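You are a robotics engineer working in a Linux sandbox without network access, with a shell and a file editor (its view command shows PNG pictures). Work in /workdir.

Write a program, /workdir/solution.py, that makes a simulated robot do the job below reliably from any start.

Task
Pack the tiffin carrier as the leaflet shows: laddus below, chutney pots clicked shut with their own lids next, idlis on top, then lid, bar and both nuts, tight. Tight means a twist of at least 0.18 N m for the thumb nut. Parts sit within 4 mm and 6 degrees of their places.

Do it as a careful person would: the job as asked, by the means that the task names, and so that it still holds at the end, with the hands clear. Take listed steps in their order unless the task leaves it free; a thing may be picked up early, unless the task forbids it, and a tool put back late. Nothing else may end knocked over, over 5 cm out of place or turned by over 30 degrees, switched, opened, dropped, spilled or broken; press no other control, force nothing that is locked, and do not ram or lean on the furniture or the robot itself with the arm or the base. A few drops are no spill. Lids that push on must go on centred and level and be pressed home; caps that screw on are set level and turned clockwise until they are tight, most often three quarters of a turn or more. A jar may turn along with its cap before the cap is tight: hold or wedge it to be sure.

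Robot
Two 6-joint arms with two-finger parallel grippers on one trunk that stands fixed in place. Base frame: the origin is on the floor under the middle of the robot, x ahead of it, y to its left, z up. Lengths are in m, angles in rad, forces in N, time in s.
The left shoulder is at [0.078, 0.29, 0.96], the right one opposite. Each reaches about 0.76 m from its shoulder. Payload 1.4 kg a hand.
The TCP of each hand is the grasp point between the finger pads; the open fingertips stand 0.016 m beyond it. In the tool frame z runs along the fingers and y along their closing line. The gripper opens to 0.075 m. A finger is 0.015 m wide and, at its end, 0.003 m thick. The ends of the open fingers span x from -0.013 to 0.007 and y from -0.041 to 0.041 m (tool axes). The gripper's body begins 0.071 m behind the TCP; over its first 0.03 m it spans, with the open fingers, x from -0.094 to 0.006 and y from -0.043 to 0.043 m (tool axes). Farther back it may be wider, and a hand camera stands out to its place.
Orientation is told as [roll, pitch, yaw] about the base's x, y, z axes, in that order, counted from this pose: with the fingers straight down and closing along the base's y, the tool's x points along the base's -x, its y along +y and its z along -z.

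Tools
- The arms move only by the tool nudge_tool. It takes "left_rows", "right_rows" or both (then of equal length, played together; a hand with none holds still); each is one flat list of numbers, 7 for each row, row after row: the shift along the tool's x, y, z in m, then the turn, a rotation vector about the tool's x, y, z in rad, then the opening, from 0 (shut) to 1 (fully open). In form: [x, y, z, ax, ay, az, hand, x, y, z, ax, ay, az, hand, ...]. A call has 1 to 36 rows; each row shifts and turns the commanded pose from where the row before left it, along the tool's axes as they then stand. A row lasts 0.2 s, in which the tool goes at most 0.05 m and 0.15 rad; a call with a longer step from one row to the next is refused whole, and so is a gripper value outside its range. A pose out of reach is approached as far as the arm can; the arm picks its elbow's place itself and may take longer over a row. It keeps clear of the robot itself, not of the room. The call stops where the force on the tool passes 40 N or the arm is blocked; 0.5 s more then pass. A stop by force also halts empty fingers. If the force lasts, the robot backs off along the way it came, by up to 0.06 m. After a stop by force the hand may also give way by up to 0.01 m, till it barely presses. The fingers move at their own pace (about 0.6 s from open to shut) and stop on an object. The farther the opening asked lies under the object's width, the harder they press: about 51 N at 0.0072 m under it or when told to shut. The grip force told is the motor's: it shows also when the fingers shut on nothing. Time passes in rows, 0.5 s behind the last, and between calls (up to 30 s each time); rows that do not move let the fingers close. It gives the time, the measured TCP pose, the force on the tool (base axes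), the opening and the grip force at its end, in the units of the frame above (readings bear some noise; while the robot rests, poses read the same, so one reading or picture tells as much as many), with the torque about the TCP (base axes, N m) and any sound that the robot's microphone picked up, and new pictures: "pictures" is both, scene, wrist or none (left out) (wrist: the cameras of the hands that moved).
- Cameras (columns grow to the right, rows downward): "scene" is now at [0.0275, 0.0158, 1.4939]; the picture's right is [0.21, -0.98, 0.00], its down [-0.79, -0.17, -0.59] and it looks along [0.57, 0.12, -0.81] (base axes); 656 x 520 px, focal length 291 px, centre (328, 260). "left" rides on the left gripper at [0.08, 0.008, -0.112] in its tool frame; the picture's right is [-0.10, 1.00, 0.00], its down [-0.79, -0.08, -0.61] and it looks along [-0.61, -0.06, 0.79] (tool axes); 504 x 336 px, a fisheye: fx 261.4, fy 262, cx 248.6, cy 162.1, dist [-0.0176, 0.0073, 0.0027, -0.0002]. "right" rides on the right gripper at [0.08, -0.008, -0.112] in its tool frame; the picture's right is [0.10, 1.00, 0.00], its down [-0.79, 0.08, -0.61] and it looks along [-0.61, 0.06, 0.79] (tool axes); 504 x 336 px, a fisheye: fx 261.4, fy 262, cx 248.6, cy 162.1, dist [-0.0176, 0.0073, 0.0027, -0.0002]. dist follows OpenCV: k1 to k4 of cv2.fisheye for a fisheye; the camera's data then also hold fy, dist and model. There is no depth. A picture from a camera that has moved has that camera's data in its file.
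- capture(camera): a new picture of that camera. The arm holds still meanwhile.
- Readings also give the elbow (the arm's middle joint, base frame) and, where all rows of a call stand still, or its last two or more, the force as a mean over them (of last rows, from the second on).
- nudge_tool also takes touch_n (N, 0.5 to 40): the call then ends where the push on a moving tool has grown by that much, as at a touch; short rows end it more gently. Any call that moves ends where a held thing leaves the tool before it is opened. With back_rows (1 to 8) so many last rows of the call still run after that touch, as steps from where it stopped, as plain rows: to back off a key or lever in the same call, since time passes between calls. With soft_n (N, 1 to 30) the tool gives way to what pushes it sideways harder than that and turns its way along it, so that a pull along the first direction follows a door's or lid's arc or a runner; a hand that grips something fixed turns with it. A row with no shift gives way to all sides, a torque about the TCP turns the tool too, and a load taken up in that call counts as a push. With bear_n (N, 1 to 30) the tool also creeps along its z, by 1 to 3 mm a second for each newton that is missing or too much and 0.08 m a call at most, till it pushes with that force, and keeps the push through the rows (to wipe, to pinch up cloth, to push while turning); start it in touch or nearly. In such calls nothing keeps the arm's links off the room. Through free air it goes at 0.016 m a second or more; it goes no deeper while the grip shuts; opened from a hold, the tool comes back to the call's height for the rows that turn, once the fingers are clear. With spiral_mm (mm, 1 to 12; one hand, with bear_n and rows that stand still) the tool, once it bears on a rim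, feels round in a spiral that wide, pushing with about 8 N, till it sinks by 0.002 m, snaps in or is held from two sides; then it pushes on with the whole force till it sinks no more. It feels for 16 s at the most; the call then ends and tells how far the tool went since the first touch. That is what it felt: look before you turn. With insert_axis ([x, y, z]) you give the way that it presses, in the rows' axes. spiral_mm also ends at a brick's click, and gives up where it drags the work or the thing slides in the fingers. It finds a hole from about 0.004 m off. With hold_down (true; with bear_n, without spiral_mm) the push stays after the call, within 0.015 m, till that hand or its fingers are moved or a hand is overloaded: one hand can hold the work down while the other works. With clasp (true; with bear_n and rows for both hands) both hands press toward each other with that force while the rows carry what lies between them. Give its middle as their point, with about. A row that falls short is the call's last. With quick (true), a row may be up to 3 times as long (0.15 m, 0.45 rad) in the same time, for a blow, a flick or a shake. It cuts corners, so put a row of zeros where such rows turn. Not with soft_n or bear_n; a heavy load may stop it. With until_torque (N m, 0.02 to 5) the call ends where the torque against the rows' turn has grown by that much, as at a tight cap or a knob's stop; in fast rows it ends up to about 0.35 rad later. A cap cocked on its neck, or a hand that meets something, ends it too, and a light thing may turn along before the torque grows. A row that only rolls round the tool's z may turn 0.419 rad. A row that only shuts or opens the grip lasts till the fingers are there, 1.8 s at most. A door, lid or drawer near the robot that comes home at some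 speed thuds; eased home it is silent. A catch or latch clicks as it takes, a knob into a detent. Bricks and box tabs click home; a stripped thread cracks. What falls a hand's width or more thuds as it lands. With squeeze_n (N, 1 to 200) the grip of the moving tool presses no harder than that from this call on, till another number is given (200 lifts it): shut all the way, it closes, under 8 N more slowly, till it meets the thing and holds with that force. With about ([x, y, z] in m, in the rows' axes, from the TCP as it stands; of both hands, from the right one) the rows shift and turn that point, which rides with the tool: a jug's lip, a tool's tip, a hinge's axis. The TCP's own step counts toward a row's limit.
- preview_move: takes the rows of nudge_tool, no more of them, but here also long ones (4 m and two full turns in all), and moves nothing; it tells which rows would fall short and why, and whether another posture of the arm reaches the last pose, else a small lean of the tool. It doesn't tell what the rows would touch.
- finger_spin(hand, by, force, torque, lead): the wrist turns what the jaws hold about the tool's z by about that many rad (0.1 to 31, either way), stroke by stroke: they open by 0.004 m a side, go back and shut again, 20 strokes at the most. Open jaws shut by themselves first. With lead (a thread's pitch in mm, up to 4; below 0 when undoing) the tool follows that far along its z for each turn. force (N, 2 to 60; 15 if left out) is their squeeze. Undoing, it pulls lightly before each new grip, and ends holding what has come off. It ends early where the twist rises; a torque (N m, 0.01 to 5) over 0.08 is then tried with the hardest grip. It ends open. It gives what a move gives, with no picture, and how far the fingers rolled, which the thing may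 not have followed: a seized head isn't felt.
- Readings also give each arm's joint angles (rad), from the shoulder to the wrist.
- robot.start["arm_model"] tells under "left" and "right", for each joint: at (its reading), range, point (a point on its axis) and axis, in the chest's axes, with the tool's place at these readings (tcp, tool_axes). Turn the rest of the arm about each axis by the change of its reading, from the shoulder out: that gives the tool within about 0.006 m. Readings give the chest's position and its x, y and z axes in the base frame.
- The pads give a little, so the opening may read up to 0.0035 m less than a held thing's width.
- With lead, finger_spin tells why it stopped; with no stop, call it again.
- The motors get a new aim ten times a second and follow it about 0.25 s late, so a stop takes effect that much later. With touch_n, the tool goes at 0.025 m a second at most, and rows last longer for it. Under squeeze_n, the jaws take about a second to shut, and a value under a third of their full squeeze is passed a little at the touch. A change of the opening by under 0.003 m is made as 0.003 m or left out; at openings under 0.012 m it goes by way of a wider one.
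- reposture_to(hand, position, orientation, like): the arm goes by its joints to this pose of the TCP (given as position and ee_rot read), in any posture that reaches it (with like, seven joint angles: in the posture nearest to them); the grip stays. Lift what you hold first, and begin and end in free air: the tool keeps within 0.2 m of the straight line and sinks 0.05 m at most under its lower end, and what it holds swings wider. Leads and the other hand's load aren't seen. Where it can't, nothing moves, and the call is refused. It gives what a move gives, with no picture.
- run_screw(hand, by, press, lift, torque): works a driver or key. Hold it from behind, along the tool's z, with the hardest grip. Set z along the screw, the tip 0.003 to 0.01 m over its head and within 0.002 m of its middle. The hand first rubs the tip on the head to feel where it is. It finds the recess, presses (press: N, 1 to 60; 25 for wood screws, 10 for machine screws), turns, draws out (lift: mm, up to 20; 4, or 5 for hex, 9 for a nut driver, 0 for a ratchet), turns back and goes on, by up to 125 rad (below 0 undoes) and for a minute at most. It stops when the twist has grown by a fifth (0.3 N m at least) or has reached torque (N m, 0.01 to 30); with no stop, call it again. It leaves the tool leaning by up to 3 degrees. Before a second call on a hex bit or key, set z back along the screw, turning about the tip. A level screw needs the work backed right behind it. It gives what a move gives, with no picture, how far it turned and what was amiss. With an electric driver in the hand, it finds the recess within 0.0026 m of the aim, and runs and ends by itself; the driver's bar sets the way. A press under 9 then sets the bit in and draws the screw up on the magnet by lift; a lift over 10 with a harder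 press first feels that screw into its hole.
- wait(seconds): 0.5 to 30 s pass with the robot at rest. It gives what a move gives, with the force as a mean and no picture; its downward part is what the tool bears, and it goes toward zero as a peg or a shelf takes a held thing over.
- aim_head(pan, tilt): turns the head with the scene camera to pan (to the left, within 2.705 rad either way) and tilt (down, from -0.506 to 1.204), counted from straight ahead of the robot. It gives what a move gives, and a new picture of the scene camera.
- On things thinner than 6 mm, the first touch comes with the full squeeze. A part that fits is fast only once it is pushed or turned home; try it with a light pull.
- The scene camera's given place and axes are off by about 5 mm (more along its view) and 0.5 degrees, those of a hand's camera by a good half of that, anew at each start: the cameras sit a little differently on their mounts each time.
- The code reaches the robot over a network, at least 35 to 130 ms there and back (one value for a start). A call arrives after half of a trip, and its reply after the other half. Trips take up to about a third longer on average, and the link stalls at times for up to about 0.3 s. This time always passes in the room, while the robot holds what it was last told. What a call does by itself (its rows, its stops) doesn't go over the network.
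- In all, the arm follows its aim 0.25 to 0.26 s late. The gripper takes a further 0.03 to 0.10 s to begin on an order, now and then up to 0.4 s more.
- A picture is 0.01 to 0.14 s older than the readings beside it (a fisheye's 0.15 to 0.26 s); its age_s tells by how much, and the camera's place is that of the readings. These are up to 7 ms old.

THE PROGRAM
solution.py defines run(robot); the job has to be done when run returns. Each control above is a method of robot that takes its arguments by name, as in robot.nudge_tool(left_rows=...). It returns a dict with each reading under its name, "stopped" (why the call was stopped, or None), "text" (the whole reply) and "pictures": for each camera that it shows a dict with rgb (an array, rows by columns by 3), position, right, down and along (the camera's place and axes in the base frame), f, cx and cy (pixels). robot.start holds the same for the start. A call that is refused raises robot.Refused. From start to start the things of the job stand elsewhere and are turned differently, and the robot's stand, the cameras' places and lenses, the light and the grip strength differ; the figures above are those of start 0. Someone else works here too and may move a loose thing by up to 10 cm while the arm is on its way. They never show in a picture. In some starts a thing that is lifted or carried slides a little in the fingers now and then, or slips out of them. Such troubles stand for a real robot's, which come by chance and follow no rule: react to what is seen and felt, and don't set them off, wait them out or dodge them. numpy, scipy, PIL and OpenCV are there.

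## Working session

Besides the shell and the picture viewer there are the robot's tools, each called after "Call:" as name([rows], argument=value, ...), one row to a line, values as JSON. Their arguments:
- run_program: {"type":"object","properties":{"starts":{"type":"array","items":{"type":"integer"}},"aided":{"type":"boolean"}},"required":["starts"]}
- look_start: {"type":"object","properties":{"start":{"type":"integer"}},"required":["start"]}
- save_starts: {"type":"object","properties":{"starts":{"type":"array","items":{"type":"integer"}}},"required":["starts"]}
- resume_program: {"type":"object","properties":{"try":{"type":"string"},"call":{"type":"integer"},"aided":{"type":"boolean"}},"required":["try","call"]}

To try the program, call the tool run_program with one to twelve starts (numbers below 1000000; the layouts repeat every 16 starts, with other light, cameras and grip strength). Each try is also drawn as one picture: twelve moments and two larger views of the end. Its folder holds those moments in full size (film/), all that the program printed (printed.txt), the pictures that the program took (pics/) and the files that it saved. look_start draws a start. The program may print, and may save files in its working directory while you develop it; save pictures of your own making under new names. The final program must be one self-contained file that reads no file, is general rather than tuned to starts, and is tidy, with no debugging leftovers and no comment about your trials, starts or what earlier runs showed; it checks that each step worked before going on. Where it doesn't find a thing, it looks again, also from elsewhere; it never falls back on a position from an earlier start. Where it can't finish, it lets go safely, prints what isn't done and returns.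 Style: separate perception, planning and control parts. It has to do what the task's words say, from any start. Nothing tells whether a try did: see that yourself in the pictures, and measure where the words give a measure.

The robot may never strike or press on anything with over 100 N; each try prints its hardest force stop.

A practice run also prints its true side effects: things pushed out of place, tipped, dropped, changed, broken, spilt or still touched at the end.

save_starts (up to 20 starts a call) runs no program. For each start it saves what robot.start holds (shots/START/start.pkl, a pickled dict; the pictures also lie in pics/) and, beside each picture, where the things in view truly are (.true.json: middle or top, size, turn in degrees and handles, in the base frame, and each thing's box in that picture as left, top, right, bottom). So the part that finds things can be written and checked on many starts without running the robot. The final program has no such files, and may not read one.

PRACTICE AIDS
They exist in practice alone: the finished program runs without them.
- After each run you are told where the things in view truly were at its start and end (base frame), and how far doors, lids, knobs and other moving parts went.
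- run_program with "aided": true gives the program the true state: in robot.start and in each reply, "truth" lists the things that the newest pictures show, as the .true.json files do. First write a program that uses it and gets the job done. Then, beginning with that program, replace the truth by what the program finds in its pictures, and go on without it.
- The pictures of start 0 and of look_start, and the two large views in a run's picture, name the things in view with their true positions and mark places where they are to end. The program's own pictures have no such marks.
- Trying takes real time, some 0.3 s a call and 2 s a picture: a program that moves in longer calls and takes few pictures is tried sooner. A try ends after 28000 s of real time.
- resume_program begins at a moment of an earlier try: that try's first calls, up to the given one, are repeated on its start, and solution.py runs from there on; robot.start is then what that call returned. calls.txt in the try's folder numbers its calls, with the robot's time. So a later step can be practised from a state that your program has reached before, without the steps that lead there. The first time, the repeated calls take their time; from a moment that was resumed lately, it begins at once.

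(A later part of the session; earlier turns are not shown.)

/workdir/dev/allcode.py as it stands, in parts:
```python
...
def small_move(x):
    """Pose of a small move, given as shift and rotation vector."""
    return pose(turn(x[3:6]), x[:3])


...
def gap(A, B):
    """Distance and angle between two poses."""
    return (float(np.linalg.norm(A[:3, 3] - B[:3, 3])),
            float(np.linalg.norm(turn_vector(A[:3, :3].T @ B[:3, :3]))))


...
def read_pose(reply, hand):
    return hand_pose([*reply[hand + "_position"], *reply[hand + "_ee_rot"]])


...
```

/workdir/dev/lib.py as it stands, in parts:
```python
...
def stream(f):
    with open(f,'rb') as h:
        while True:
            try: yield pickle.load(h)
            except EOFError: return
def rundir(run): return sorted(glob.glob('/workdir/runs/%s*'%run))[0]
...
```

```bash
cd /workdir; cat src/f_plan.py
```

```text
# =====================================================================================
# Planning: room for the hand, ways between poses, viewpoints, and how to hold things.
# A hand pose is planned as x, y, z, roll, pitch, yaw (see hand_pose).
# =====================================================================================

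AMPLE_ROOM = 0.03
HOVER = 0.035           # a hand stops this far above a thing to look at it
ARM_LENGTH = 0.3        # weighs a turn of the hand against a shift
EASY_REACH, STROKE_STEP = 0.48, 0.05
TRUNK_FRONT, TRUNK_TOP = 0.10, 1.0
SIDE_ROOM = {"left": 0.25, "right": 0.10}   # how far past the outer edge of the trays an arm may swing
BACK_ROOM = 0.07                            # and how far past their far edge


def spheres_round(cans):
    """Small spheres along the lower and upper edges of cans."""
    rings = [ring(np.array([x, y, z]), r - 0.002, "", max(6, int(r / 0.0016)))[0]
             for x, y, _, r, bottom, top in cans for z in {bottom + 0.002, max(top - 0.002, bottom + 0.002)}]
    points = np.vstack(rings)
    return np.c_[points, np.full(len(points), 0.002)]


def distance_to_cans(spheres, cans):
    """Least gap between each set of spheres and the cans, which count as standing on the table."""
    flat = np.float32(spheres.reshape(-1, 4))
    gaps = np.full(len(flat), AMPLE_ROOM, np.float32)
    index = np.arange(len(flat))
    x, y, z, r = flat.T
    for cx, cy, inner, outer, _, top in np.float32(cans[np.argsort(-cans[:, 5])]):
        low = z - r < top + AMPLE_ROOM
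        if not low.all():
            index, x, y, z, r = (a[low] for a in (index, x, y, z, r))
        rho = np.sqrt((x - cx) ** 2 + (y - cy) ** 2)
        near = np.flatnonzero(rho - r < outer + AMPLE_ROOM)
        side = np.maximum(rho[near] - outer, inner - rho[near] if inner > 0 else -1)
        above = z[near] - top
        here = np.hypot(np.maximum(side, 0), np.maximum(above, 0)) + np.minimum(np.maximum(side, above), 0) - r[near]
        gaps[index[near]] = np.minimum(gaps[index[near]], here)
    return gaps.reshape(spheres.shape[:-1]).min(-1)


def screened(points, eye, spheres):
    """Which points lie behind a sphere, seen from the eye."""
    rays, centres = unit(points - eye), spheres[:, :3] - eye
    along = np.clip(rays @ centres.T, 0, np.linalg.norm(points - eye, axis=1)[:, None])
    return ((centres ** 2).sum(1) - 2 * along * (rays @ centres.T) + along ** 2 < (spheres[:, 3] + 0.004) ** 2).any(1)


def next_try(misses, catch, view):
    """Where a rod most likely is, given where it was missed; pictures leave most doubt along the view."""
    places = grid(*[np.arange(-16, 17) * catch / 4] * 2, [0.0])
    chance = (1 + ((places @ view / 2.5) ** 2 + (places @ np.cross(EZ, view)) ** 2) / catch ** 2) ** -2.0
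    for miss in misses:
        chance *= 1 - 0.9 * np.exp(-(np.linalg.norm((places - miss)[:, :2], axis=1) / (1.15 * catch)) ** 4)
    return places[chance.argmax()]


def path_length(way):
    steps = np.diff(way, axis=-2)
    return np.maximum(np.linalg.norm(steps[..., :3], axis=-1), ARM_LENGTH * np.linalg.norm(steps[..., 3:], axis=-1))


def subdivided(way, parts):
    t = (np.arange(parts) / parts)[:, None]
    legs = way[..., :-1, None, :] * (1 - t) + way[..., 1:, None, :] * t
    return np.concatenate([legs.reshape(way.shape[:-2] + (-1, 6)), way[..., -1:, :]], -2)


class Goal:
    """A place for a thing, on another thing or else in the base frame; it is reached from this far above."""

    def __init__(self, base, offset, lift, cost=0.0):
        self.base, self.offset, self.lift, self.cost = base, offset, lift, cost

    @property
    def pose(self):
        return self.base.pose @ self.offset if self.base else self.offset

    def moved(self, by):
        return Goal(self.base, self.offset @ by, self.lift, self.cost)

    def above(self, height):
        return self.pose @ pose(p=EZ * height)


class Planner:
    def __init__(self, world):
        self.world = world
        self.unknown_top = TABLE_Z + ROD_TOP     # things not found yet may stand this high
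        self.dice = np.random.default_rng(0)

    def load(self, hand):
        """Spheres round what the hand holds, in its tool frame."""
        held = [thing for thing in self.world.things if thing.holder == hand]
        return np.vstack([np.zeros((0, 4))] + [carried(t.pose, spheres_round(t.part.cans())) for t in held])

    def obstacles(self, hand, without=()):
        world = self.world
        without = [*without] + [thing for thing in world.things if thing.holder == hand]
        cans = [world.cans(without)] + [placed_cans(thing.part.fittings(), thing.pose) for thing in world.things
                                        if thing.packed and thing not in without]
        x, y = np.linspace(-1, 1, 21) * (TRAY_HALF_X - 0.006), np.linspace(-1, 1, 21) * (TRAY_HALF_Y - 0.006)
        rim = np.vstack([grid(x, y[[0, -1]], [0]), grid(x[[0, -1]], y, [0])])
        for tray in world.all(Tray):
            cans.append(np.c_[apply(tray.pose, rim)[:, :2], np.tile([0, 0.008, 0, TABLE_Z + TRAY_RIM - 0.004], (len(rim), 1))])
        cans.append([[*arm.kin.shoulder[:2], 0, 0.055, 0, 1.05] for arm in world.arms.values()])
        return np.vstack(cans)

    def room(self, hand, T, opening, cans, load=np.zeros((0, 4))):
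        """For each of a stack of hand poses: the least gap to anything, and the joints' slack."""
        arm = self.world.arms[hand]
        q = arm.solve(T)
        slack, gaps = arm.kin.slack(q), np.full(T.shape[:-2], -AMPLE_ROOM)
        reached = slack > -0.2
        own = carried(T[reached], np.vstack([hand_spheres(opening), load]))
        links = arm.link_spheres(q[reached])
        lowest = (own[..., 2] - own[..., 3]).min(-1)
        over_table = lowest - self.unknown_top
        over_table = np.where((self.unknown_top > TABLE_Z) | (over_table < 0), over_table, 3 * over_table)
        trunk = (np.maximum(own[..., 0] - TRUNK_FRONT, own[..., 2] - TRUNK_TOP) - own[..., 3]).min(-1)
        whole = np.concatenate([own[:, ::6], own[:, -len(load) - 12:], links], 1)
        gaps[reached] = np.min([distance_to_cans(own, cans), distance_to_cans(links[:, 9:], cans), over_table, trunk,
                                self.inside_bounds(whole), self.from_other_arm(hand, whole)], 0)
        return gaps, slack

    def inside_bounds(self, spheres):
        trays = np.array([tray.pose[:2, 3] for tray in self.world.all(Tray)])
        if len(trays) < 2:
            return np.full(len(spheres), AMPLE_ROOM)
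        x, y, z, r = np.moveaxis(spheres, -1, 0)
        left = trays[:, 1].max() + TRAY_HALF_Y + SIDE_ROOM["left"] - y
        right = y - (trays[:, 1].min() - TRAY_HALF_Y - SIDE_ROOM["right"])
        back = trays[:, 0].max() + TRAY_HALF_X + BACK_ROOM - x
        return (np.minimum(np.minimum(left, right), back) - r).min(-1) + 0.02

    def from_other_arm(self, hand, spheres):
        other = self.world.arms[other_hand(hand)].spheres()
        other = np.vstack([other[:-30:5], other[-30:]])
        gaps = np.full(len(spheres), AMPLE_ROOM)
        near = np.flatnonzero(np.abs(spheres[..., 1, None] - np.percentile(other[:, 1], [0, 50, 100])).min((1, 2)) < 0.14)
        for chunk in np.array_split(near, len(near) // 200 + 1):
            part = spheres[chunk]
            squares = ((part[..., :3] ** 2).sum(-1)[..., None] + (other[:, :3] ** 2).sum(-1)
                       - 2 * part[..., :3] @ other[:, :3].T)
            gaps[chunk] = (np.sqrt(np.abs(squares)) - part[..., 3:] - other[:, 3]).min((1, 2), initial=1.0) - 0.01
        return gaps

    def route(self, hand, goal, opening):
        """Corners of a clear way from where the hand is to the goal; a load is kept about level."""
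        ends = np.array([hand_coordinates(self.world.arms[hand].tool()), hand_coordinates(goal)])
        cans, load = self.obstacles(hand), self.load(hand)
        end_gaps, end_slack = self.room(hand, hand_pose(ends), opening, cans, load)
        if end_slack[1] < -0.02:
            raise Setback(f"the {hand} hand cannot reach that far")
        end_slack = np.maximum(end_slack, -0.05)

        def fault(ways, parts):
            poses = subdivided(ways, parts)
            gaps, slack = self.room(hand, hand_pose(poses), opening, cans, load)
            away = [np.linalg.norm(poses[..., :3] - end[:3], axis=-1) for end in ends]
            wanted = np.minimum(np.minimum(*(g - 0.002 + 0.2 * d for g, d in zip(end_gaps, away))), 0.018)
            return np.maximum((wanted - gaps).max(-1), 0) + 0.4 * np.maximum(min(0.06, *end_slack) - 0.005 - slack.min(-1), 0)

        if fault(ends[None], 30)[0] == 0:
            return ends
        middle = ends + [[0.15], [-0.15]] * (ends[1] - ends[0]) + [0, 0, 0.03, 0, 0, 0]
        spread = np.tile([0.06, 0.05, 0.05, 0.0, 0.05 if len(load) else 0.2, 0.3], (2, 1))
        best, least = None, np.inf
        for round_ in range(9):
            corners = middle + spread * self.dice.normal(size=(50, 2, 6)) * self.dice.uniform(0.2, 1.2, (50, 1, 1))
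            ways = np.concatenate([np.tile(ends[:1], (50, 1, 1)), corners, np.tile(ends[1:], (50, 1, 1))], 1)
            faults = fault(ways, 10)
            costs = 40 * faults + path_length(ways).sum(-1)
            order = np.argsort(costs)
            if costs[order[0]] < least:
                best, least, left_over = ways[order[0]], costs[order[0]], faults[order[0]]
            if left_over == 0 and round_ >= 1:
                break
            middle, spread = (best[1:3] + corners[order[:5]].mean(0)) / 2, spread * 0.85
        if left_over > 0.008:
            raise Setback(f"the {hand} hand finds no clear way")
        return best

    def timed(self, hand, way, opening, pace):
        """One pose for each row: slow where there is little room and toward the ends."""
        dense = subdivided(way, 24)
        along = np.r_[0, np.cumsum(path_length(dense))]
        gaps = self.room(hand, hand_pose(dense), opening, self.obstacles(hand), self.load(hand))[0]
        limits = np.clip(gaps, min(0.006, pace), pace)
        limits = (limits + 0.4 * np.abs(along[:, None] - along)).min(1)
        marks = [0.0]
        while marks[-1] < along[-1]:
            ease = min(0.004 + 0.7 * marks[-1], 0.0012 + 0.55 * (along[-1] - marks[-1]))
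            marks.append(min(marks[-1] + min(np.interp(marks[-1], along, limits), ease), along[-1]))
        return hand_pose(np.array([np.interp(marks[1:] or [0.0], along, column) for column in dense.T]).T)

    def poses_facing(self, hand, point, distances, opening, n=1200):
        """Hand poses with room round them, drawn at random, from which its camera looks toward a point."""
        arm, draw = self.world.arms[hand], self.dice.uniform
        outward = bearing(point - arm.kin.shoulder)
        R = (about(2, outward + draw(-0.4, 0.4, n)) @ about(1, -draw(-0.2, 0.6, n))
             @ about(0, draw(-0.25, 0.25, n)) @ about(2, draw(-1.3, 1.3, n)) @ FINGERS_DOWN)
        rays = unit([-0.33, 0, 0.94]) * draw(*distances, (n, 1))
        T = np.tile(np.eye(4), (n, 1, 1))
        T[:, :3, :3] = R
        T[:, :3, 3] = point - (R @ (arm.mount()[:3, 3] + rays)[..., None])[..., 0]
        T = T[(arm.slack(T) > 0.1) & ((R @ unit(rays)[..., None])[:, 2, 0] < -0.35)]
        return T[self.room(hand, T, opening, self.obstacles(hand), self.load(hand))[0] > 0.025]

    def clearest(self, hand, T, things, opening):
        """Of a stack of hand poses, the one with room round it from which most of these things show."""
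        world, arm = self.world, self.world.arms[hand]
        if len(T) == 0:
            return None
        gaps, slack = self.room(hand, T, opening, self.obstacles(hand), self.load(hand))
        held = [thing for thing in world.things if thing.holder == hand]
        standing = world.cans(held + [thing for thing in things if not thing.part.period])

        def shown(tool):
            camera, count = tool @ arm.mount(), 0
            spheres = carried(tool, hand_spheres(opening)[:-len(CAMERA_BOOM)])
            cans = np.vstack([standing] + [placed_cans(thing.part.cans(), tool @ thing.pose) for thing in held])
            for thing in things:
                points = apply(thing.pose, joined(thing.part.outline(apply(inverse(thing.pose), camera[:3, 3])))[0])
                count += ((np.abs(unit(apply(inverse(camera), points))[:, :2]) < (0.75, 0.55)).all(1)
                          & ~screened(points, camera[:3, 3], spheres)
                          & ~hidden(points + 0.001 * EZ, camera[:3, 3], cans, -0.0007)).sum()
            return count

        return max(T[(gaps > 0.012) & (slack > 0.05)], key=shown, default=None)

    def viewpoints(self, hand, point, distances, count, opening=MAX_OPENING):
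        """Hand poses, as unlike each other as may be, from which its camera has a point in plain view."""
        arm, T = self.world.arms[hand], self.poses_facing(hand, point, distances, opening)
        if len(T) == 0:
            return []
        q = arm.solve(T) * [2, 2, 2, 1.5, 1.5, 0.7]
        chosen = [np.linalg.norm(q - np.median(q, 0), axis=1).argmin()]
        while len(chosen) < count:
            chosen.append(np.linalg.norm(q[:, None] - q[chosen], axis=2).min(1).argmax())
        tour = chosen[:1]
        while set(chosen) - set(tour):
            tour.append(min(set(chosen) - set(tour), key=lambda i: np.linalg.norm(q[i] - q[tour[-1]])))
        return list(T[tour])

    def ease(self, hand, T, opening, cans, lift, lean=0.1):
        """How well poses suit the hand, as a gap in m: room round it, and reach there and lifted, where it may lean."""
        arm = self.world.arms[hand]
        raised = T.copy()
        raised[..., 2, 3] += lift
        q = arm.solve(T)
        ease = 0.1 * np.minimum(arm.kin.slack(q), arm.slack(raised) + 0.02 + lean) - 0.001
        fit = ease > 0
        ease[fit] = np.minimum(ease[fit], self.room(hand, T[fit], opening, cans)[0])
        ease[~fit] -= 0.01
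        awkward = 0.0003 * np.nan_to_num(4 * q[..., 4] ** 2 + q[..., 5] ** 2) + 0.014 * (1 + T[..., 2, 2])
        return np.minimum(ease, 0.009 + 0.1 * ease) - awkward * np.clip(ease / 0.01, 0.2, 1.0)

    def goal_ease(self, hand, part, goal, holds, without=()):
        """Ease of each hold at a goal, for each turn of the part."""
        T = goal.pose @ part.turns()[:, None] @ holds
        cans, lean = self.obstacles(hand, without), 0.0 if part.hole is not None else 0.1
        return self.ease(hand, T, part.width + part.release, cans, goal.lift, lean) - goal.cost

    def best_hold(self, hand, things, goals):
        """The ease, the thing and the hold (in its frame) that suit the hand best for one of the goals."""
        part, choices = things[0].part, []
        holds, turns = part.holds(), part.turns()
        at_goal = np.max([self.goal_ease(hand, part, goal, holds, things).max(0) for goal in goals], 0)
        for thing in things:
            at_start = self.ease(hand, thing.pose @ turns[:, None] @ holds, thing.opening, self.obstacles(hand, [thing]), HOVER)
            ease = -0.003 * np.logaddexp(-at_start.max(0) / 0.003, -at_goal / 0.003)
            best = ease.argmax()
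            choices.append((ease[best], thing, turns[at_start[:, best].argmax()] @ holds[best]))
        return max(choices, key=lambda choice: choice[0])

    def best_push(self, hand, top, without):
        """The pose of the shut hand that has its fingertips' corner on a point, to push it down."""
        T = hand_pose(grid([top[0]], [top[1]], [top[2]], [0], [-0.2, -0.3, -0.4], np.arange(24) * np.pi / 12))
        T = T @ pose(p=-FINGERTIP[0])
        return T[self.ease(hand, T, 0.0, self.obstacles(hand, without), HOVER).argmax()]

    def holds_round(self, hand, nut, opening):
        """For each lean of the hand: its holds on a nut, turned step by step, and at which of them it has room."""
        place, cans = nut.pose[:3, 3], self.obstacles(hand, [nut])
        outward = bearing(place - self.world.arms[hand].kin.shoulder)
        turns = np.array([flat_pose(*place, outward + yaw) for yaw in np.arange(-1.7, 1.71, STROKE_STEP)])
        for hold in nut.part.turning_holds():
            gaps, slack = self.room(hand, turns @ hold, opening, cans)
            yield inverse(nut.pose) @ turns @ hold, (gaps > 0.002) & (slack > 0.12)

    def turning_hand(self, nut):
        """The right hand runs a nut down, unless it has to stretch for it more than the left."""
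        stretch = {hand: np.hypot(*(nut.pose[:3, 3] - arm.kin.shoulder)[:2]) for hand, arm in self.world.arms.items()}
        return "left" if stretch["right"] > max(stretch["left"], EASY_REACH) else "right"

    def stroke(self, hand, nut, opening, most):
        """The hold from which a hand can turn a nut clockwise the farthest, and by what angle."""
        strokes = []
        for holds, fit in self.holds_round(hand, nut, opening):
            runs = ndimage.label(fit)[0]
            longest = np.flatnonzero(runs == np.bincount(runs, fit).argmax())
            steps = min(len(longest) - 1, round(most / STROKE_STEP)) * fit.any()
            strokes.append((holds[longest[(len(longest) + steps) // 2]], steps * STROKE_STEP))
        hold, angle = max(strokes, key=lambda stroke: min(stroke[1], 2.5))
        if angle < 0.4:
            raise Setback(f"the {hand} hand has no room to turn the nut")
        return hold, angle

    def steadying_hold(self, hand, nut, opening, away_from):
        """The hold on a nut that leaves the most room over another place."""
        holds = np.vstack([holds[fit] for holds, fit in self.holds_round(hand, nut, opening)])
        if len(holds) == 0:
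            raise Setback(f"the {hand} hand has no room to hold the nut")
        spheres = carried(nut.pose @ holds, hand_spheres(opening))
        room = (np.linalg.norm(spheres[..., :2] - away_from[:2], axis=-1) - spheres[..., 3]).min(-1)
        slack = self.world.arms[hand].slack(nut.pose @ holds)
        return holds[(np.minimum(room, 0.09) + 0.02 * np.minimum(slack, 0.35) - 0.01 * holds[:, 2, 2]).argmax()]

    def best_goal(self, hand, thing, goals):
        """The goal for a held thing, and its turn there, that suit the hand best. With a nut, the camera
        is to look away from the carrier, so that the rod's tip stands out against the table."""
        hold = inverse(thing.pose)
        ease = np.array([self.goal_ease(hand, thing.part, goal, hold[None])[:, 0] for goal in goals])
        if isinstance(thing.part, Nut) and goals[0].base:
            outward = unit(goals[0].offset[:2, 3]) @ -(thing.part.turns() @ hold)[:, :2, 0].T
            ease += 0.008 * np.minimum(outward, 0.5)
        i, j = np.unravel_index(ease.argmax(), ease.shape)
        return goals[i].moved(thing.part.turns()[j])
```

```bash
cd /workdir; grep -h "out of reach" runs/02*/log.txt | sed 's/^\[[0-9]*\] *//' | cut -c1-250 | sed 's/row [0-9]*//g; s/short by.*//' | sort | uniq -c | sort -rn | head; grep -l "out of reach" runs/02*/log.txt; cat dev/lib.py | head -80; cat src/b_arm.py
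```

```text
     92 >> nudge_tool None ['right hand out of reach, approached as far as the arm can:  (: the arm would meet the other arm; 
     31 >> nudge_tool None ['right hand out of reach, approached as far as the arm can:  (: joint 4 at its end (1 is at the shoulder); 
      9 >> nudge_tool None ['left hand out of reach, approached as far as the arm can:  (: the arm would meet the other arm; 
      4 >> nudge_tool None ["right hand out of reach, approached as far as the arm can:  (: the arm would meet the robot's body; 
      3 >> nudge_tool None ['right hand out of reach, approached as far as the arm can:  (: joint 6 at its end (1 is at the shoulder); 
      3 >> nudge_tool None ['left hand out of reach, approached as far as the arm can:  (: joint 6 at its end (1 is at the shoulder); 
runs/024_start10/log.txt
runs/024_start11/log.txt
runs/024_start12/log.txt
runs/024_start13/log.txt
runs/024_start14/log.txt
runs/024_start15/log.txt
import glob, pickle, sys, time
sys.path.insert(0,'/workdir/dev')
from allcode import *
import allcode
def stream(f):
    with open(f,'rb') as h:
        while True:
            try: yield pickle.load(h)
            except EOFError: return
def rundir(run): return sorted(glob.glob('/workdir/runs/%s*'%run))[0]
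def snaps(run,want=None):
    C={n:r for n,_,_,r in stream(rundir(run)+'/calls.pkl') if r.get('pictures') and (want is None or n in want)}
    return {n:(cam,C[n]['pictures'][cam],w) for n,cam,_,w in stream(rundir(run)+'/snaps.pkl') if n in C}
def ck(run,n=''): return pickle.load(open(sorted(glob.glob(rundir(run)+'/ck_%s*.pkl'%n))[-1],'rb'))[3]
np.set_printoptions(precision=2,suppress=True,linewidth=220)
def overlay(w,pic,sc=2,things=None,rot=True):
    im=cv2.resize((255*(np.clip(pic.rgb[...,::-1],0,255)/255.)**.75).astype(np.uint8),None,fx=sc,fy=sc,interpolation=cv2.INTER_CUBIC)
    e=cv2.resize(pic.free,None,fx=sc,fy=sc,interpolation=cv2.INTER_NEAREST); im[cv2.morphologyEx(e,cv2.MORPH_GRADIENT,np.ones((2,2),np.uint8))>0]=(255,200,0)
    for t in things or w.things:
        if t.lost or t.covered: continue
        T=w.where(t); sh=w.shown(pic,t.part,T,[t])
        if not sh.any(): continue
        T=inverse(w.camera(pic))@T; X,D,O,rows=(a[sh] for a in joined(t.part.outline(inverse(T)[:3,3])))
        at,ta,n=pic.project_edges(apply(T,X),D@T[:3,:3].T,O@T[:3,:3].T); off=pic.seek_edges(at,ta,n,rows,2.0)
        for a,o,f in zip(at,off,pic.is_free(at)):
            if f: cv2.circle(im,tuple(np.round(((a+.5)*sc-.5)*16).astype(int)),int(8+2*sc),(0,255,0) if abs(o)<.8 else (0,0,255),-1,cv2.LINE_AA,shift=4)
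    return cv2.rotate(im,cv2.ROTATE_180) if rot and pic.camera!='scene' else im
def tile(a,cols,out='/workdir/dev/v.png'):
    h=max(i.shape[0] for i in a); w=max(i.shape[1] for i in a); a=[np.pad(i,((0,h-i.shape[0]),(0,w-i.shape[1]),(0,0))) for i in a]
    while len(a)%cols: a.append(a[0]*0)
    cv2.imwrite(out,np.vstack([np.hstack(a[i:i+cols]) for i in range(0,len(a),cols)]))
# =====================================================================================
# Arm model: ideal kinematics, and the errors that lie between readings and real hand.
# =====================================================================================

JOINT_SLOTS = [0, 1, 3, 4, 5, 6]
MAX_OPENING = 0.075
LEAST_SLACK = 0.035     # nearer to its end, a joint does not follow its aim
FULL_SQUEEZE, LIGHT_SQUEEZE, SOFT_SQUEEZE = 200, 12, 3
FINGERTIP = np.array([[0.007, 0.0, 0.016], [-0.008, 0.0, 0.016]])


def read_pose(reply, hand):
    return hand_pose([*reply[hand + "_position"], *reply[hand + "_ee_rot"]])


def camera_pose(shot):
    axes = np.array([shot["right"], shot["down"], shot["along"]], float).T
    return pose(orthonormal(axes), shot["position"])


def finger_spheres():
    """Spheres (x, y, z, radius) that fill the finger on the tool's +y side when it is shut."""
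    spheres = []
    for z in (14.5, 11, 7, 3, -2, -7, -12, -18, -25, -33, -42, -54):
        r = np.interp(z, (-65, -50, -12, 16), (11, 10.5, 3, 1.5))
        back = np.interp(z, (-45, -32, 16), (-88, -55, -8)) + 1.2 * r
        count = int((7.5 - r - back) / max(5, 1.3 * r)) + 2
        spheres += [(x, r, z, r) for x in np.linspace(back, 7.5 - r, count)]
    spheres += [(x, 17, -60, 5) for x in np.linspace(-84, 4, 12)]
    return np.array(spheres) / 1000


FINGER = finger_spheres()
PALM = np.vstack([grid(np.linspace(-78, -10, 5), np.linspace(-29, 29, 4), [-82], [17]),
                  grid(np.linspace(-88, 0, 12), [-39, 39], [-72, -94], [6]),
                  grid([-88, 0], np.linspace(-32, 32, 9), [-72, -94], [6]),
                  grid([-44], [0], [-110, -130, -150], [31])]) / 1000
CAMERA_BOOM = np.vstack([grid(np.linspace(-10, 65, 7), [0], [-126], [10]), [[85, 0, -122, 23]]]) / 1000


def hand_spheres(opening):
    """The gripper and its camera, in the tool frame."""
    finger = FINGER + [0, opening / 2, 0, 0]
    return np.vstack([finger, finger * [1, -1, 1, 1], PALM, CAMERA_BOOM])


def carried(T, spheres):
    """Spheres after a move by a pose, or by each of a stack of poses."""
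    centres = spheres[:, :3] @ np.swapaxes(T[..., :3, :3], -1, -2) + T[..., None, :3, 3]
    return np.concatenate([centres, np.broadcast_to(spheres[:, 3:], centres.shape[:-1] + (1,))], -1)


class Kinematics:
    """Closed-form kinematics of a yaw-pitch-pitch-pitch-yaw-roll arm; works on stacks."""

    def __init__(self, start, hand):
        model = start["arm_model"][hand]
        chest = np.array(start["chest position"], float)
        points = np.array(model["point"])[JOINT_SLOTS] + chest
        axes = unit(np.array(model["axis"])[JOINT_SLOTS])
        tool = pose(orthonormal(np.array(model["tool_axes"]).T), np.array(model["tcp"]) + chest)
        self.limits = np.array(model["range"])[JOINT_SLOTS]
        self.shoulder = np.r_[points[0, :2], points[1, 2]]
        wrist = points[4] + axes[4] * ((points[5] - points[4]) @ axes[4])
        self.links = [np.linalg.norm(b - a) for a, b in
                      zip([self.shoulder, *points[1:4]], [*points[1:4], wrist])]
        self.wrist = apply(inverse(tool), wrist) * [1, 0, 1]
        self.sign, self.zero = np.ones(6), np.zeros(6)
        ideal = self.solve(tool)
        self.sign = np.sign((self.chain(ideal)[2] * axes).sum(1))
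        self.zero = ideal - self.sign * np.array(model["at"])[JOINT_SLOTS]

    def chain(self, q):
        """Tool pose, and a point and the direction of each joint's axis."""
        c = np.asarray(q) * self.sign + self.zero
        swing = about(2, c[..., 0])
        upper, fore, wrist = (swing @ about(1, c[..., 1:k].sum(-1)) for k in (2, 3, 4))
        p1 = self.shoulder + self.links[0] * swing[..., 0]
        p2 = p1 + self.links[1] * upper[..., 2]
        p3 = p2 + self.links[2] * fore[..., 0]
        p4 = p3 - self.links[3] * wrist[..., 2]
        R = wrist @ about(0, c[..., 4]) @ about(2, c[..., 5])
        T = np.zeros(c.shape[:-1] + (4, 4))
        T[..., :3, :3] = R @ FINGERS_DOWN
        T[..., :3, 3] = p4 - T[..., :3, :3] @ self.wrist
        T[..., 3, 3] = 1
        points = np.stack([0 * p1 + self.shoulder, p1, p2, p3, p4, p4], -2)
        axes = np.stack([swing[..., 2]] + [swing[..., 1]] * 3 + [wrist[..., 0], R[..., 2]], -2)
        return T, points, axes * self.sign[:, None]

    def tool(self, q):
        return self.chain(q)[0]

    def solve(self, T):
        """Joint angles for a tool pose; NaN where it is out of reach."""
        w = T[..., :3, 3] + T[..., :3, :3] @ self.wrist - self.shoulder
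        c0 = np.arctan2(w[..., 1], w[..., 0])
        M = about(2, -c0) @ T[..., :3, :3] @ FINGERS_DOWN
        c4 = np.arcsin(np.clip(-M[..., 1, 2], -1, 1))
        c5 = np.arctan2(M[..., 1, 0], M[..., 1, 1])
        pitch = np.arctan2(M[..., 0, 2], M[..., 2, 2])
        ahead = np.hypot(w[..., 0], w[..., 1]) - self.links[0] + self.links[3] * np.sin(pitch)
        up = w[..., 2] + self.links[3] * np.cos(pitch)
        a, b, d = self.links[1], self.links[2], np.hypot(ahead, up)
        with np.errstate(invalid="ignore"):
            c1 = np.arctan2(ahead, up) - np.arccos((a * a + d * d - b * b) / (2 * a * d))
        fore = np.arctan2(a * np.cos(c1) - up, ahead - a * np.sin(c1))
        c = np.stack([c0, c1, fore - c1, pitch - fore, c4, c5], -1)
        return (c - self.zero) * self.sign

    def slack(self, q):
        """Least distance of any joint from its end, the stretched elbow included."""
        room = np.minimum(q - self.limits[:, 0], self.limits[:, 1] - q).min(-1)
        bend = q[..., 2] * self.sign[2] + self.zero[2] + np.pi / 2
        return np.nan_to_num(np.minimum(room, (bend - 0.3) / 3), nan=-1.0)

    def weight_torques(self, q):
        """Rough torque of the links' weight about each joint."""
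        T, P, A = self.chain(q)
        hand = T[..., :3, 3] + T[..., :3, :3] @ [-0.04, 0.0, -0.09]
        middles = np.concatenate([(P[..., :5, :] + P[..., 1:, :]) / 2, hand[..., None, :]], -2)
        weights = 9.81 * np.array([0.0, 1.2, 1.0, 0.45, 0.4, 0.9])
        borne = np.triu(np.tile(weights, (6, 1)))
        lever = borne @ middles - borne.sum(1)[:, None] * P
        return (np.cross(lever, -EZ) * A).sum(-1)


class ArmModel:
    """Where the hand and its camera really are, given the readings and learnt errors."""

    OFFSET, BASE, SAG, PLAY, DRIFT, MOUNT = (slice(6 * i, 6 * i + 6) for i in range(6))
    USUAL = np.r_[np.zeros(12), 0.0, 0.0006, 0.0005, 0.005, 0.005, 0.0,
                  0.0025, 0.0, 0.0, 0.0005, 0.002, 0.001, np.zeros(12)]
    DRIFT_SPREAD = np.array([0.0005] * 3 + [0.0016] * 3)
    SPREAD = np.r_[0.015, 0.02, 0.02, 0.05, 0.04, 0.05,
                   0.012, 0.008, 0.008, 0.015, 0.025, 0.015,
                   0.0, 0.001, 0.0015, 0.005, 0.005, 0.0,
                   0.0015, 0.0005, 0.0005, 0.001, 0.001, 0.001,
                   DRIFT_SPREAD,
                   0.003, 0.003, 0.003, 0.004, 0.004, 0.004]

    def __init__(self, start, hand):
        self.hand = hand
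        self.kin = Kinematics(start, hand)
        self.errors = self.USUAL.copy()
        self.side = np.zeros(6)
        self.q = np.array(start[hand + "_joint angles"])[JOINT_SLOTS]
        self.read(start)
        self.stated_mount = inverse(read_pose(start, hand)) @ camera_pose(start["pictures"][hand])

    def read(self, reply, way=()):
        """Takes new readings; way lists joint angles that were passed since the last."""
        q = np.array(reply[self.hand + "_joint angles"])[JOINT_SLOTS]
        T, P, A = self.kin.chain(q)
        told = read_pose(reply, self.hand)
        J = np.vstack([np.cross(A, T[:3, 3] - P).T / 1e-4, A.T / 4e-4, np.eye(6) / 8e-4])
        miss = np.r_[(told[:3, 3] - T[:3, 3]) / 1e-4, turn_vector(told[:3, :3] @ T[:3, :3].T) / 4e-4, np.zeros(6)]
        for passed in [*way, q + np.linalg.lstsq(J, miss, rcond=None)[0]]:
            self.side = self.side_after(self.side, passed - self.q)
            self.q = passed
        self.opening = float(reply[self.hand + "_grip_width"])

    def side_after(self, side, step):
        """Which flank of its play each joint lies on (-1 to 1) after a step."""
        return np.clip(side + step / np.maximum(self.errors[self.PLAY], 0.001), -1, 1)

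    def base(self):
        at = pose(p=self.kin.shoulder)
        return at @ small_move(self.errors[self.BASE]) @ inverse(at)

    def bend(self, q, side):
        e = self.errors
        return e[self.OFFSET] + e[self.SAG] * self.kin.weight_torques(q) - e[self.PLAY] * side

    def tool(self, q=None):
        q = self.q if q is None else q
        return self.base() @ self.kin.tool(q + self.bend(q, self.side)) @ small_move(self.errors[self.DRIFT])

    def mount(self):
        return self.stated_mount @ small_move(self.errors[self.MOUNT])

    def camera(self):
        return self.tool() @ self.mount()

    def solve(self, T, side=0.0):
        """Readings at which the real hand is at T."""
        links = self.kin.solve(inverse(self.base()) @ T @ inverse(small_move(self.errors[self.DRIFT])))
        return links - self.bend(links - self.errors[self.OFFSET], side)

    def slack(self, T):
        return self.kin.slack(self.solve(T))

    def within_reach(self, T):
        """A pose, leaned outward about the fingertips as far as the wrist needs to get there."""
        tips = apply(T, FINGERTIP.mean(0))
        axis, leans = heading(bearing(tips - self.kin.shoulder) - np.pi / 2), np.arange(0, 0.2, 0.01)
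        leaned = np.array([turned_about(T, tips, axis * lean) for lean in leans])
        return leaned[np.argmax(np.minimum(self.slack(leaned), LEAST_SLACK) - 0.2 * leans)]

    def link_spheres(self, q):
        """Spheres that fill the arm from its shoulder to its wrist."""
        P = apply(self.base(), self.kin.chain(q + self.errors[self.OFFSET])[1])
        ahead = unit(np.cross(P[..., 4, :] - P[..., 3, :], np.cross(P[..., 2, :] - P[..., 1, :],
                                                                    P[..., 3, :] - P[..., 2, :])))
        centres = [P[..., j, :] + t * (P[..., j + 1, :] - P[..., j, :]) for j in (1, 2) for t in np.arange(6) / 6]
        centres += [P[..., 3, :], P[..., 4, :], P[..., 4, :] + 0.045 * ahead]
        radii = np.array([0.055] * 7 + [0.045] * 6 + [0.038, 0.032])
        centres = np.stack(centres, -2)
        return np.concatenate([centres, np.broadcast_to(radii[:, None], centres.shape[:-1] + (1,))], -1)

    def spheres(self):
        return np.vstack([carried(self.tool(), hand_spheres(self.opening)), self.link_spheres(self.q)])

    def sensitivity(self):
        """How the real hand moves (base axes) with each of the errors."""
        _, P, A = self.kin.chain(self.q + self.bend(self.q, self.side))
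        joints = adjoint(self.base()) @ np.vstack([np.cross(P, A).T, A.T])
        return np.hstack([joints, adjoint(pose(p=self.kin.shoulder)), joints * self.kin.weight_torques(self.q),
                          -joints * self.side, adjoint(self.tool()), np.zeros((6, 6))])
```

```bash
cd /workdir; cat dev/trial.py | head -220
```

```text
from harness import *
import harness
def show(job):
    for t in job.world.things: say('  ', t, mm(job.world.where(t)[:3, 3]), '%.1f' % np.degrees(yaw_of(t.pose)), '%.2f' % job.seat_votes.get(t, 0))
def rel(job, thing, goal): return mm(move_of(inverse(goal.pose) @ job.world.where(thing)))
def true_stack(job):
    T = harness.R.seen; f = [x for x in T if x['name'] == 'tiffin frame']
    if not f: return ''
    F = flat_pose(*f[0]['centre'][:2], .74, np.radians(f[0]['yaw'])); out = ['frame %s %s|' % (mm(F[:2, 3]), f[0]['yaw'])]
    for x in T:
        p = apply(inverse(F), x['centre'])
        if np.hypot(*p[:2]) < .085 and x is not f[0]: out.append('%s(%.0f,%.0f,z%.0f%s%s)' % (x['name'].split()[-1], *(p[:2] * 1e3), (x['foot_top_z'][0] - .74) * 1e3, ',y%.0f' % wrap(x['yaw'] - f[0]['yaw'], 180) if x['size'][0] > .1 or 'nut' in x['name'] else '', ',t%s' % x['tilt'] if x['tilt'] else ''))
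    return ' '.join(out)
def steps(job, tag, upto=99):
    try:
        for i, (name, step, *args) in enumerate(job.steps()):
            if i > (-1 if tag is None else tag) and i <= upto:
                say('STEP', i, name); job.persist(step, *args); checkpoint(job, i); say('TRUE', true_stack(job))
        if upto == 99: print('ALL DONE')
    except Setback: print('GAVE UP at', name)
    if upto == 99: job.withdraw(); job.overview()
    print(true_stack(job))
```

```bash
cd /workdir; cat dev/harness.py; ls runs/024_start10 | head -50; sed -n 826,836p runs/024_start10/calls.txt | cut -c1-300
```

```text
"""Dev only: logs calls, snapshots the world at each picture, checkpoints the job for resume_program."""
import pickle, time, glob, os, traceback, builtins
import allcode
from allcode import *
np.set_printoptions(precision=1, suppress=True, linewidth=220)
STD = ('clock', 'left_', 'right_', 'chest', 'head pan', 'stops so', 'left joints allow', 'right joints allow', 'taken')
class Proxy:
    def __init__(s, robot): s._r = robot; s.start = robot.start; s.Refused = robot.Refused; s.n = 0; s.clock = robot.start['clock']; s.log = open('calls.pkl', 'wb'); s.truth = {}; s.seen = []; s.job = None
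    def __reduce__(s): return (str, ('robot',))
    def __getattr__(s, name):
        def call(**kw):
            r = getattr(s._r, name)(**kw); s.n += 1; s.clock = r.get('clock', s.clock)
            if r.get('truth'): s.truth = s.seen = r['truth']
            ex = [l for l in r['text'].split('\n') if not l.startswith(STD)]
            if ex or r.get('stopped'): say('   >>', name, r.get('stopped'), ex)
            pickle.dump((s.n, name, kw, r), s.log); s.log.flush()
            return r
        return call
R = None; VERBOSE = dict(move=True, look=True)
def say(*a): print('[%d]' % R.n, *a, file=LOG, flush=True)
def tell(*a): say(*a); print('[%d]' % R.n, *a)
def mm(v): return np.round(np.asarray(v) * 1e3, 1)
def instrument():
    snaps = open('snaps.pkl', 'wb'); moves = open('moves.pkl', 'wb')
    develop, observe = World.develop, World.observe
    def develop2(w, cam, shot):
        pickle.dump((R.n, cam, None, w), snaps); snaps.flush(); return develop(w, cam, shot)
    def observe2(w, p, tries=1):
        c0 = w.camera(p); before = {t: t.pose for t in w.things}; observe(w, p, tries); d = move_of(inverse(c0) @ w.camera(p))
        def one(t):
            g = gap(before[t], t.pose)
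            return '%s%s%.0f%s' % (t.part.name[:3] + ('C' if isinstance(t.part, Cap) else ''), {'seen': ':', 'missed': '!'}[t.sight], t.share * 100, '(%.1f,%.1f)' % (g[0] * 1e3, np.degrees(g[1])) if g[0] > .0007 or t.holder else '')
        if VERBOSE['look']: say('look', p.camera[0], 'cam %.1fmm %.2fdeg' % (np.linalg.norm(d[:3]) * 1e3, np.degrees(np.linalg.norm(d[3:]))), ' '.join(one(t) for t in w.things if t.sight != 'unseen'))
    World.develop, World.observe = develop2, observe2
    fj, pulse, settle = Hand.follow_joints, Hand.pulse, Hand.settle
    def fj2(h, way, free=True):
        q0, st = h.arm.q, h.friction.state.copy(); fj(h, way, free); k = h.arm.kin; e = h.arm.q - way[-1]; T = k.tool(way[-1]); A = k.tool(h.arm.q)
        pickle.dump((R.n, 'follow', h.name, way, h.arm.q, st, h.friction.state.copy(), str(h.held)), moves); moves.flush()
        if VERBOSE['move']: say('  move', h.name[0], len(way), mm(h.at[:3, 3]).round(), 'err', mm(A[:3, 3] - T[:3, 3]), '%.1fdeg' % np.degrees(gap(A, T)[1]), 'dq', mm(e).round(), 'bend %.2f' % (h.arm.q[2] + k.zero[2] + np.pi / 2), 'F', h.reply[h.name + '_ft_force'], 'w', mm(h.width))
    def pulse2(h, step):
        q0, st = h.arm.q, h.friction.stick.copy(); pulse(h, step)
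        pickle.dump((R.n, 'pulse', h.name, q0, step, h.arm.q, st, h.friction.state.copy(), str(h.held)), moves); moves.flush()
        if VERBOSE['move']: say('     pulse', mm(step), 'got', mm(h.arm.q - q0))
    def settle2(h, goal, tol, point=np.zeros(3), tries=12):
        n = R.n; e0 = tol.error(h.at, goal, point) * tol.limits; ok = settle(h, goal, tol, point, tries)
        say('  settle', ok, R.n - n, 'pulses', mm(e0), '->', mm(tol.error(h.at, goal, point) * tol.limits)); return ok
    allcode.print = lambda *a: (say if str(a[0]).startswith('twist') else tell)(*a)
    spin = Hand.spin
    def spin2(h, angle, point, push=0.0, **kw):
        T0 = h.at
        try: spin(h, angle, point, push, **kw)
        finally: say('  spin %.2f of %.2f' % (hand_coordinates(h.at)[5] - hand_coordinates(T0)[5], angle), 'err', mm(apply(h.at, point) - apply(T0, point)), 'twist %.2f' % h.twist(point), 'w', mm(h.width), ['%.1f' % ((t.pose[2, 3] - .74) * 1e3) for t in h.world.all(Nut) if t.packed])
    Hand.spin = spin2
    press = Hand.press
    def press2(h, force, point):
        a = apply(h.at, point); r = press(h, force, point); say('  press', force, h.clicked, 'moved', mm(apply(h.at, point) - a), h.reply[h.name + '_ft_force']); return r
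    Hand.press = press2
    leave, approve, locate, dip = Handler.leave, Handler.approve, Handler.locate, Handler.dip_through
    def dip2(j, hand, goal, height, *a):
        dip(j, hand, goal, height, *a); d = (j.world.where(hand.held) - j.goal.above(height))[:3, 3]; y = hand_coordinates(hand.at)[5]
        say('  DIP', hand.held, mm([d @ heading(y), d @ heading(y + np.pi / 2), d[2]]), 'frame', j.frame.sight, '%.2f' % j.frame.share)
    Handler.dip_through = dip2
    def leave2(j, hand, goal, *a):
        say('  LEAVE', hand.held, mm(move_of(inverse(goal.pose) @ j.world.where(hand.held)))); leave(j, hand, goal, *a)
    def approve2(j, thing, goal):
        say('  APPROVE', thing, mm(move_of(inverse(goal.pose) @ thing.pose)), '%.2f' % thing.share); approve(j, thing, goal)
    def locate2(j, hand, thing):
        say('  LOCATE', thing); locate(j, hand, thing)
    Handler.leave, Handler.approve, Handler.locate = leave2, approve2, locate2
    Hand.follow_joints, Hand.pulse, Hand.settle = fj2, pulse2, settle2
def checkpoint(job, tag):
    pickle.dump((R.n, R.clock, tag, job), open('ck_%04d.pkl' % R.n, 'wb')); say('CHECKPOINT', str(tag)[:30])
def restore(robot):
    for f in sorted(glob.glob('/workdir/runs/*/ck_*.pkl'), reverse=True):
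        try: n, clock, tag, job = pickle.load(open(f, 'rb'))
        except Exception: continue
        if abs(clock - robot.start['clock']) < 0.25 and all(np.abs(a.q - np.array(robot.start[h + '_joint angles'])[JOINT_SLOTS]).max() < 0.004 for h, a in job.world.arms.items()):
            job.robot = robot
            for h in job.hands.values(): h.robot = robot; h.__dict__.setdefault('rounding', np.eye(4))
            robot.n = n; print('restored', f, tag); return job, tag
    raise SystemExit('no checkpoint')
def main(robot, name):
    global R, LOG
    LOG = open('log.txt', 'w'); pickle.dump(robot.start, open('start.pkl', 'wb'))
    R = Proxy(robot); instrument(); t = time.time()
    import trial
    try:
        job, tag = restore(R) if robot.start['clock'] > 0 else (Packer(R), None)
        getattr(trial, name)(job, tag)
    except Exception: traceback.print_exc(file=LOG); LOG.flush(); print(traceback.format_exc()[-500:])
    print('calls', R.n, 'clock', R.clock, 'real %.0f' % (time.time() - t), 'cpu %.0f' % time.process_time())
calls.pkl
calls.txt
ck_0005.pkl
ck_0041.pkl
ck_0066.pkl
ck_0088.pkl
ck_0116.pkl
ck_0141.pkl
ck_0162.pkl
ck_0188.pkl
ck_0206.pkl
ck_0236.pkl
ck_0259.pkl
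ck_0297.pkl
ck_0328.pkl
ck_0362.pkl
ck_0397.pkl
ck_0425.pkl
ck_0447.pkl
ck_0477.pkl
ck_0498.pkl
ck_0524.pkl
ck_0551.pkl
ck_0669.pkl
ck_0772.pkl
ck_0805.pkl
ck_0816.pkl
ck_0916.pkl
film
film.png
log.txt
moves.pkl
pics
printed.txt
snaps.pkl
solution.py
start.pkl
826 1774.9 s capture
827 1777.7 s nudge_tool
828 1777.8 s capture
829 1779.0 s nudge_tool
830 1779.9 s nudge_tool
831 1780.8 s nudge_tool
832 1786.7 s nudge_tool
833 1786.7 s capture
834 1789.8 s nudge_tool
835 1789.9 s capture
836 1791.2 s nudge_tool
```

```bash
cd /workdir; for d in runs/02[0-3]*; do echo $d $(grep -c "^\[[0-9]*\] twist" $d/log.txt); done; cat runs/024_start16/printed.txt | tail -12 | cut -c1-400; for s in 16 22; do grep -E "twist [0-9]|STEP 2[678]|TRUE" runs/024_start$s/log.txt | tail -70 | cut -c1-60 | awk '/twist/{printf "%s/%s@%s ",$3,$4,$5; next}{print}'; done
```

```text
runs/020_start2 0
runs/021_start2 0
runs/022_start2 74
runs/022_start3 56
runs/022_start4 0
runs/022_start5 44
runs/022_start7 56
runs/022_start8 0
runs/023_start0 0
runs/023_start1 57
runs/023_start4 45
runs/023_start6 60
runs/023_start7 61
runs/023_start9 44
[262] the green pot does not go all the way down
[270] the green pot does not go all the way down
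ALL DONE
frame [411. 108.] -37.0| tin(1,-1,z9,y-1) tin(1,-1,z54,y0) tin(-0,-1,z99,y0) lid(-1,-1,z144,y0) bar(-1,-1,z151,y-1) nut(-69,0,z167,y3) nut(68,-1,z167,y51)
calls 993 clock 1973.4 real 3077 cpu 71
[589] TRUE frame [411. 108.] -37.0| tin(1,-0,z9,y0) tin(1,-1
-3.14/of@-3.15 -3.14/of@-3.15 -3.15/of@-3.15 -3.15/of@-3.15 -3.15/of@-3.15 -3.14/of@-3.15 -3.15/of@-3.15 -3.15/of@-3.15 -3.14/of@-3.15 -3.15/of@-3.15 -3.15/of@-3.15 -3.16/of@-3.15 [713] TRUE frame [411. 108.] -37.0| tin(1,1,z9,y0) tin(-0,0,
-2.64/of@-2.65 -2.59/of@-2.60 -2.65/of@-2.65 -2.64/of@-2.65 -2.65/of@-2.65 -2.65/of@-2.65 -2.64/of@-2.65 -2.65/of@-2.65 -2.64/of@-2.65 -2.64/of@-2.65 -2.65/of@-2.65 -2.70/of@-2.70 [851] TRUE frame [411. 108.] -37.0| tin(1,1,z9,y0) tin(-0,0,
-2.70/of@-2.70 -2.69/of@-2.70 [875] TRUE frame [411. 108.] -37.0| tin(1,1,z9,y0) tin(1,-1,
[885] TRUE frame [411. 108.] -37.0| tin(1,1,z9,y0) tin(1,-1,
[885] STEP 26 tightening the right nut
0.39/0.25@1.441 0.40/0.25@1.416 0.35/0.25@1.401 0.36/0.25@1.367 0.37/0.25@1.339 0.39/0.25@1.309 0.45/0.25@1.292 0.42/0.25@1.270 0.40/0.25@1.247 0.38/0.25@1.219 0.46/0.25@1.196 0.43/0.25@1.176 0.43/0.25@1.145 0.41/0.25@1.126 0.46/0.25@1.101 0.42/0.25@1.075 0.47/0.25@1.050 0.48/0.25@1.026 0.47/0.25@1.002 0.46/0.25@0.979 0.45/0.25@0.959 0.49/0.25@0.928 0.49/0.25@0.908 0.50/0.25@0.881 0.55/0.25@0.858 [934] TRUE frame [411. 108.] -37.0| tin(1,-1,z9,y-1) tin(1,-
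[934] STEP 27 tightening the left nut
-0.03/of@-0.03 -0.60/of@-0.60 0.24/0.14@0.116 0.40/0.14@0.100 0.41/0.14@0.074 0.44/0.14@0.051 [962] TRUE frame [411. 108.] -37.0| tin(1,-1,z9,y-1) tin(1,-
[962] STEP 28 tightening the right nut
0.53/0.25@1.462 0.60/0.25@1.442 [986] TRUE frame [411. 108.] -37.0| tin(1,-1,z9,y-1) tin(1,-
-2.75/of@-2.75 -2.80/of@-2.80 -2.80/of@-2.80 [1061] TRUE frame [415. -72.] 123.0| tin(-1,-1,z9,y1) tin(-1
[1071] TRUE frame [415. -72.] 123.0| tin(-1,-1,z9,y1) tin(-1
[1071] STEP 26 tightening the right nut
0.26/0.14@1.354 0.26/0.14@1.331 0.26/0.14@1.306 0.27/0.14@1.284 0.28/0.14@1.258 0.30/0.14@1.233 0.24/0.14@1.205 0.25/0.14@1.182 0.25/0.14@1.156 0.28/0.14@1.129 0.27/0.14@1.108 0.29/0.14@1.080 0.24/0.14@1.056 0.30/0.14@1.028 0.28/0.14@1.008 0.30/0.14@0.982 0.28/0.14@0.957 0.31/0.14@0.932 0.28/0.14@0.911 0.29/0.14@0.886 0.27/0.14@0.860 0.26/0.14@0.835 0.26/0.14@0.810 0.27/0.14@0.788 0.32/0.14@0.758 0.30/0.14@0.737 0.29/0.14@0.712 0.31/0.14@0.686 0.33/0.14@0.664 0.32/0.14@0.637 0.35/0.14@0.610 0.32/0.14@0.587 0.35/0.14@0.556 0.31/0.14@0.537 0.38/0.14@0.513 0.34/0.14@0.486 0.37/0.14@0.464 0.41/0.14@0.438 0.34/0.14@0.410 0.36/0.14@0.390 0.38/0.14@0.364 0.36/0.14@0.340 0.38/0.14@0.315 0.38/0.14@0.292 0.37/0.14@0.268 0.37/0.14@0.247 0.39/0.14@0.225 0.40/0.14@0.196 0.42/0.14@0.175 0.37/0.14@0.148 0.46/0.14@0.123 [1149] TRUE frame [415. -72.] 123.0| tin(-1,-1,z9,y0) tin(-1
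[1149] STEP 27 tightening the left nut
0.30/0.16@-0.122 0.54/0.16@-0.127 [1175] TRUE frame [415. -71.] 123.0| tin(-1,-0,z9,y0) tin(-1
[1175] STEP 28 tightening the right nut
-0.65/of@-0.65 0.22/0.16@1.369 0.44/0.16@1.356 0.44/0.16@1.331 0.46/0.16@1.309 0.47/0.16@1.286 [1206] TRUE frame [415. -71.] 123.0| tin(-1,-0,z9,y0) tin(-1
```

```bash
cd /workdir; export OMP_NUM_THREADS=1 OPENBLAS_NUM_THREADS=1; cat > dev/short.py <<'E'
from lib import *
for s in (10,11,12,13,14,15):
    prev=None
    for n,name,kw,r in stream(rundir('024_start%d'%s)+'/calls.pkl'):
        if 'out of reach' in r['text']:
            h='left' if 'left_rows' in kw else 'right'
            print(s,n,[l for l in r['text'].split('\n') if 'reach' in l], 'dt',r['clock']-prev['clock'], len(kw[h+'_rows'])//7)
            T=read_pose(prev,h); M=read_pose(r,h); out=[]
            for row in np.reshape(kw[h+'_rows'],(-1,7)):
                T=T@small_move(row[:6]); out.append('%.0f'%(gap(T,M)[0]*1e3))
            print(' '.join(out)); break
        if 'left_position' in r: prev=r
E
python3 dev/short.py
```

```text
10 832 ['right hand out of reach, approached as far as the arm can: row 25 (row 25: the arm would meet the other arm; short by 0.006 m and 0.035 rad)'] dt 5.900000000000091 33
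307 304 300 296 291 286 281 276 272 264 247 219 197 175 153 132 111 91 80 63 49 37 23 10 7 15 23 27 29 29 30 30 34
11 917 ['right hand out of reach, approached as far as the arm can: row 21 (row 21: the arm would meet the other arm; short by 0.004 m and 0.017 rad)'] dt 5.0 31
338 332 322 310 293 274 254 234 214 195 175 156 136 117 107 88 70 51 32 13 11 21 28 34 39 42 43 43 43 43 36
12 985 ['right hand out of reach, approached as far as the arm can: row 18 (row 18: the arm would meet the other arm; short by 0.011 m and 0.105 rad)'] dt 4.399999999999864 28
290 283 272 257 237 215 199 183 159 137 115 93 71 49 27 6 15 25 41 55 66 72 75 76 77 77 77 73
13 828 ['right hand out of reach, approached as far as the arm can: row 24 (row 24: the arm would meet the other arm; short by 0.011 m and 0.052 rad)'] dt 5.5 31
370 363 353 338 320 300 281 261 242 223 204 184 165 147 128 109 91 73 63 45 28 15 14 22 29 34 36 37 38 38 33
14 783 ['right hand out of reach, approached as far as the arm can: row 1 (row 1: the arm would meet the other arm; short by 0.003 m and 0.0 rad)'] dt 1.2999999999999545 3
16 16 1
15 973 ['right hand out of reach, approached as far as the arm can: row 1 (row 1: the arm would meet the other arm; short by 0.009 m and 0.052 rad)'] dt 1.099999999999909 10
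8 6 12 19 23 25 25 25 25 35
```

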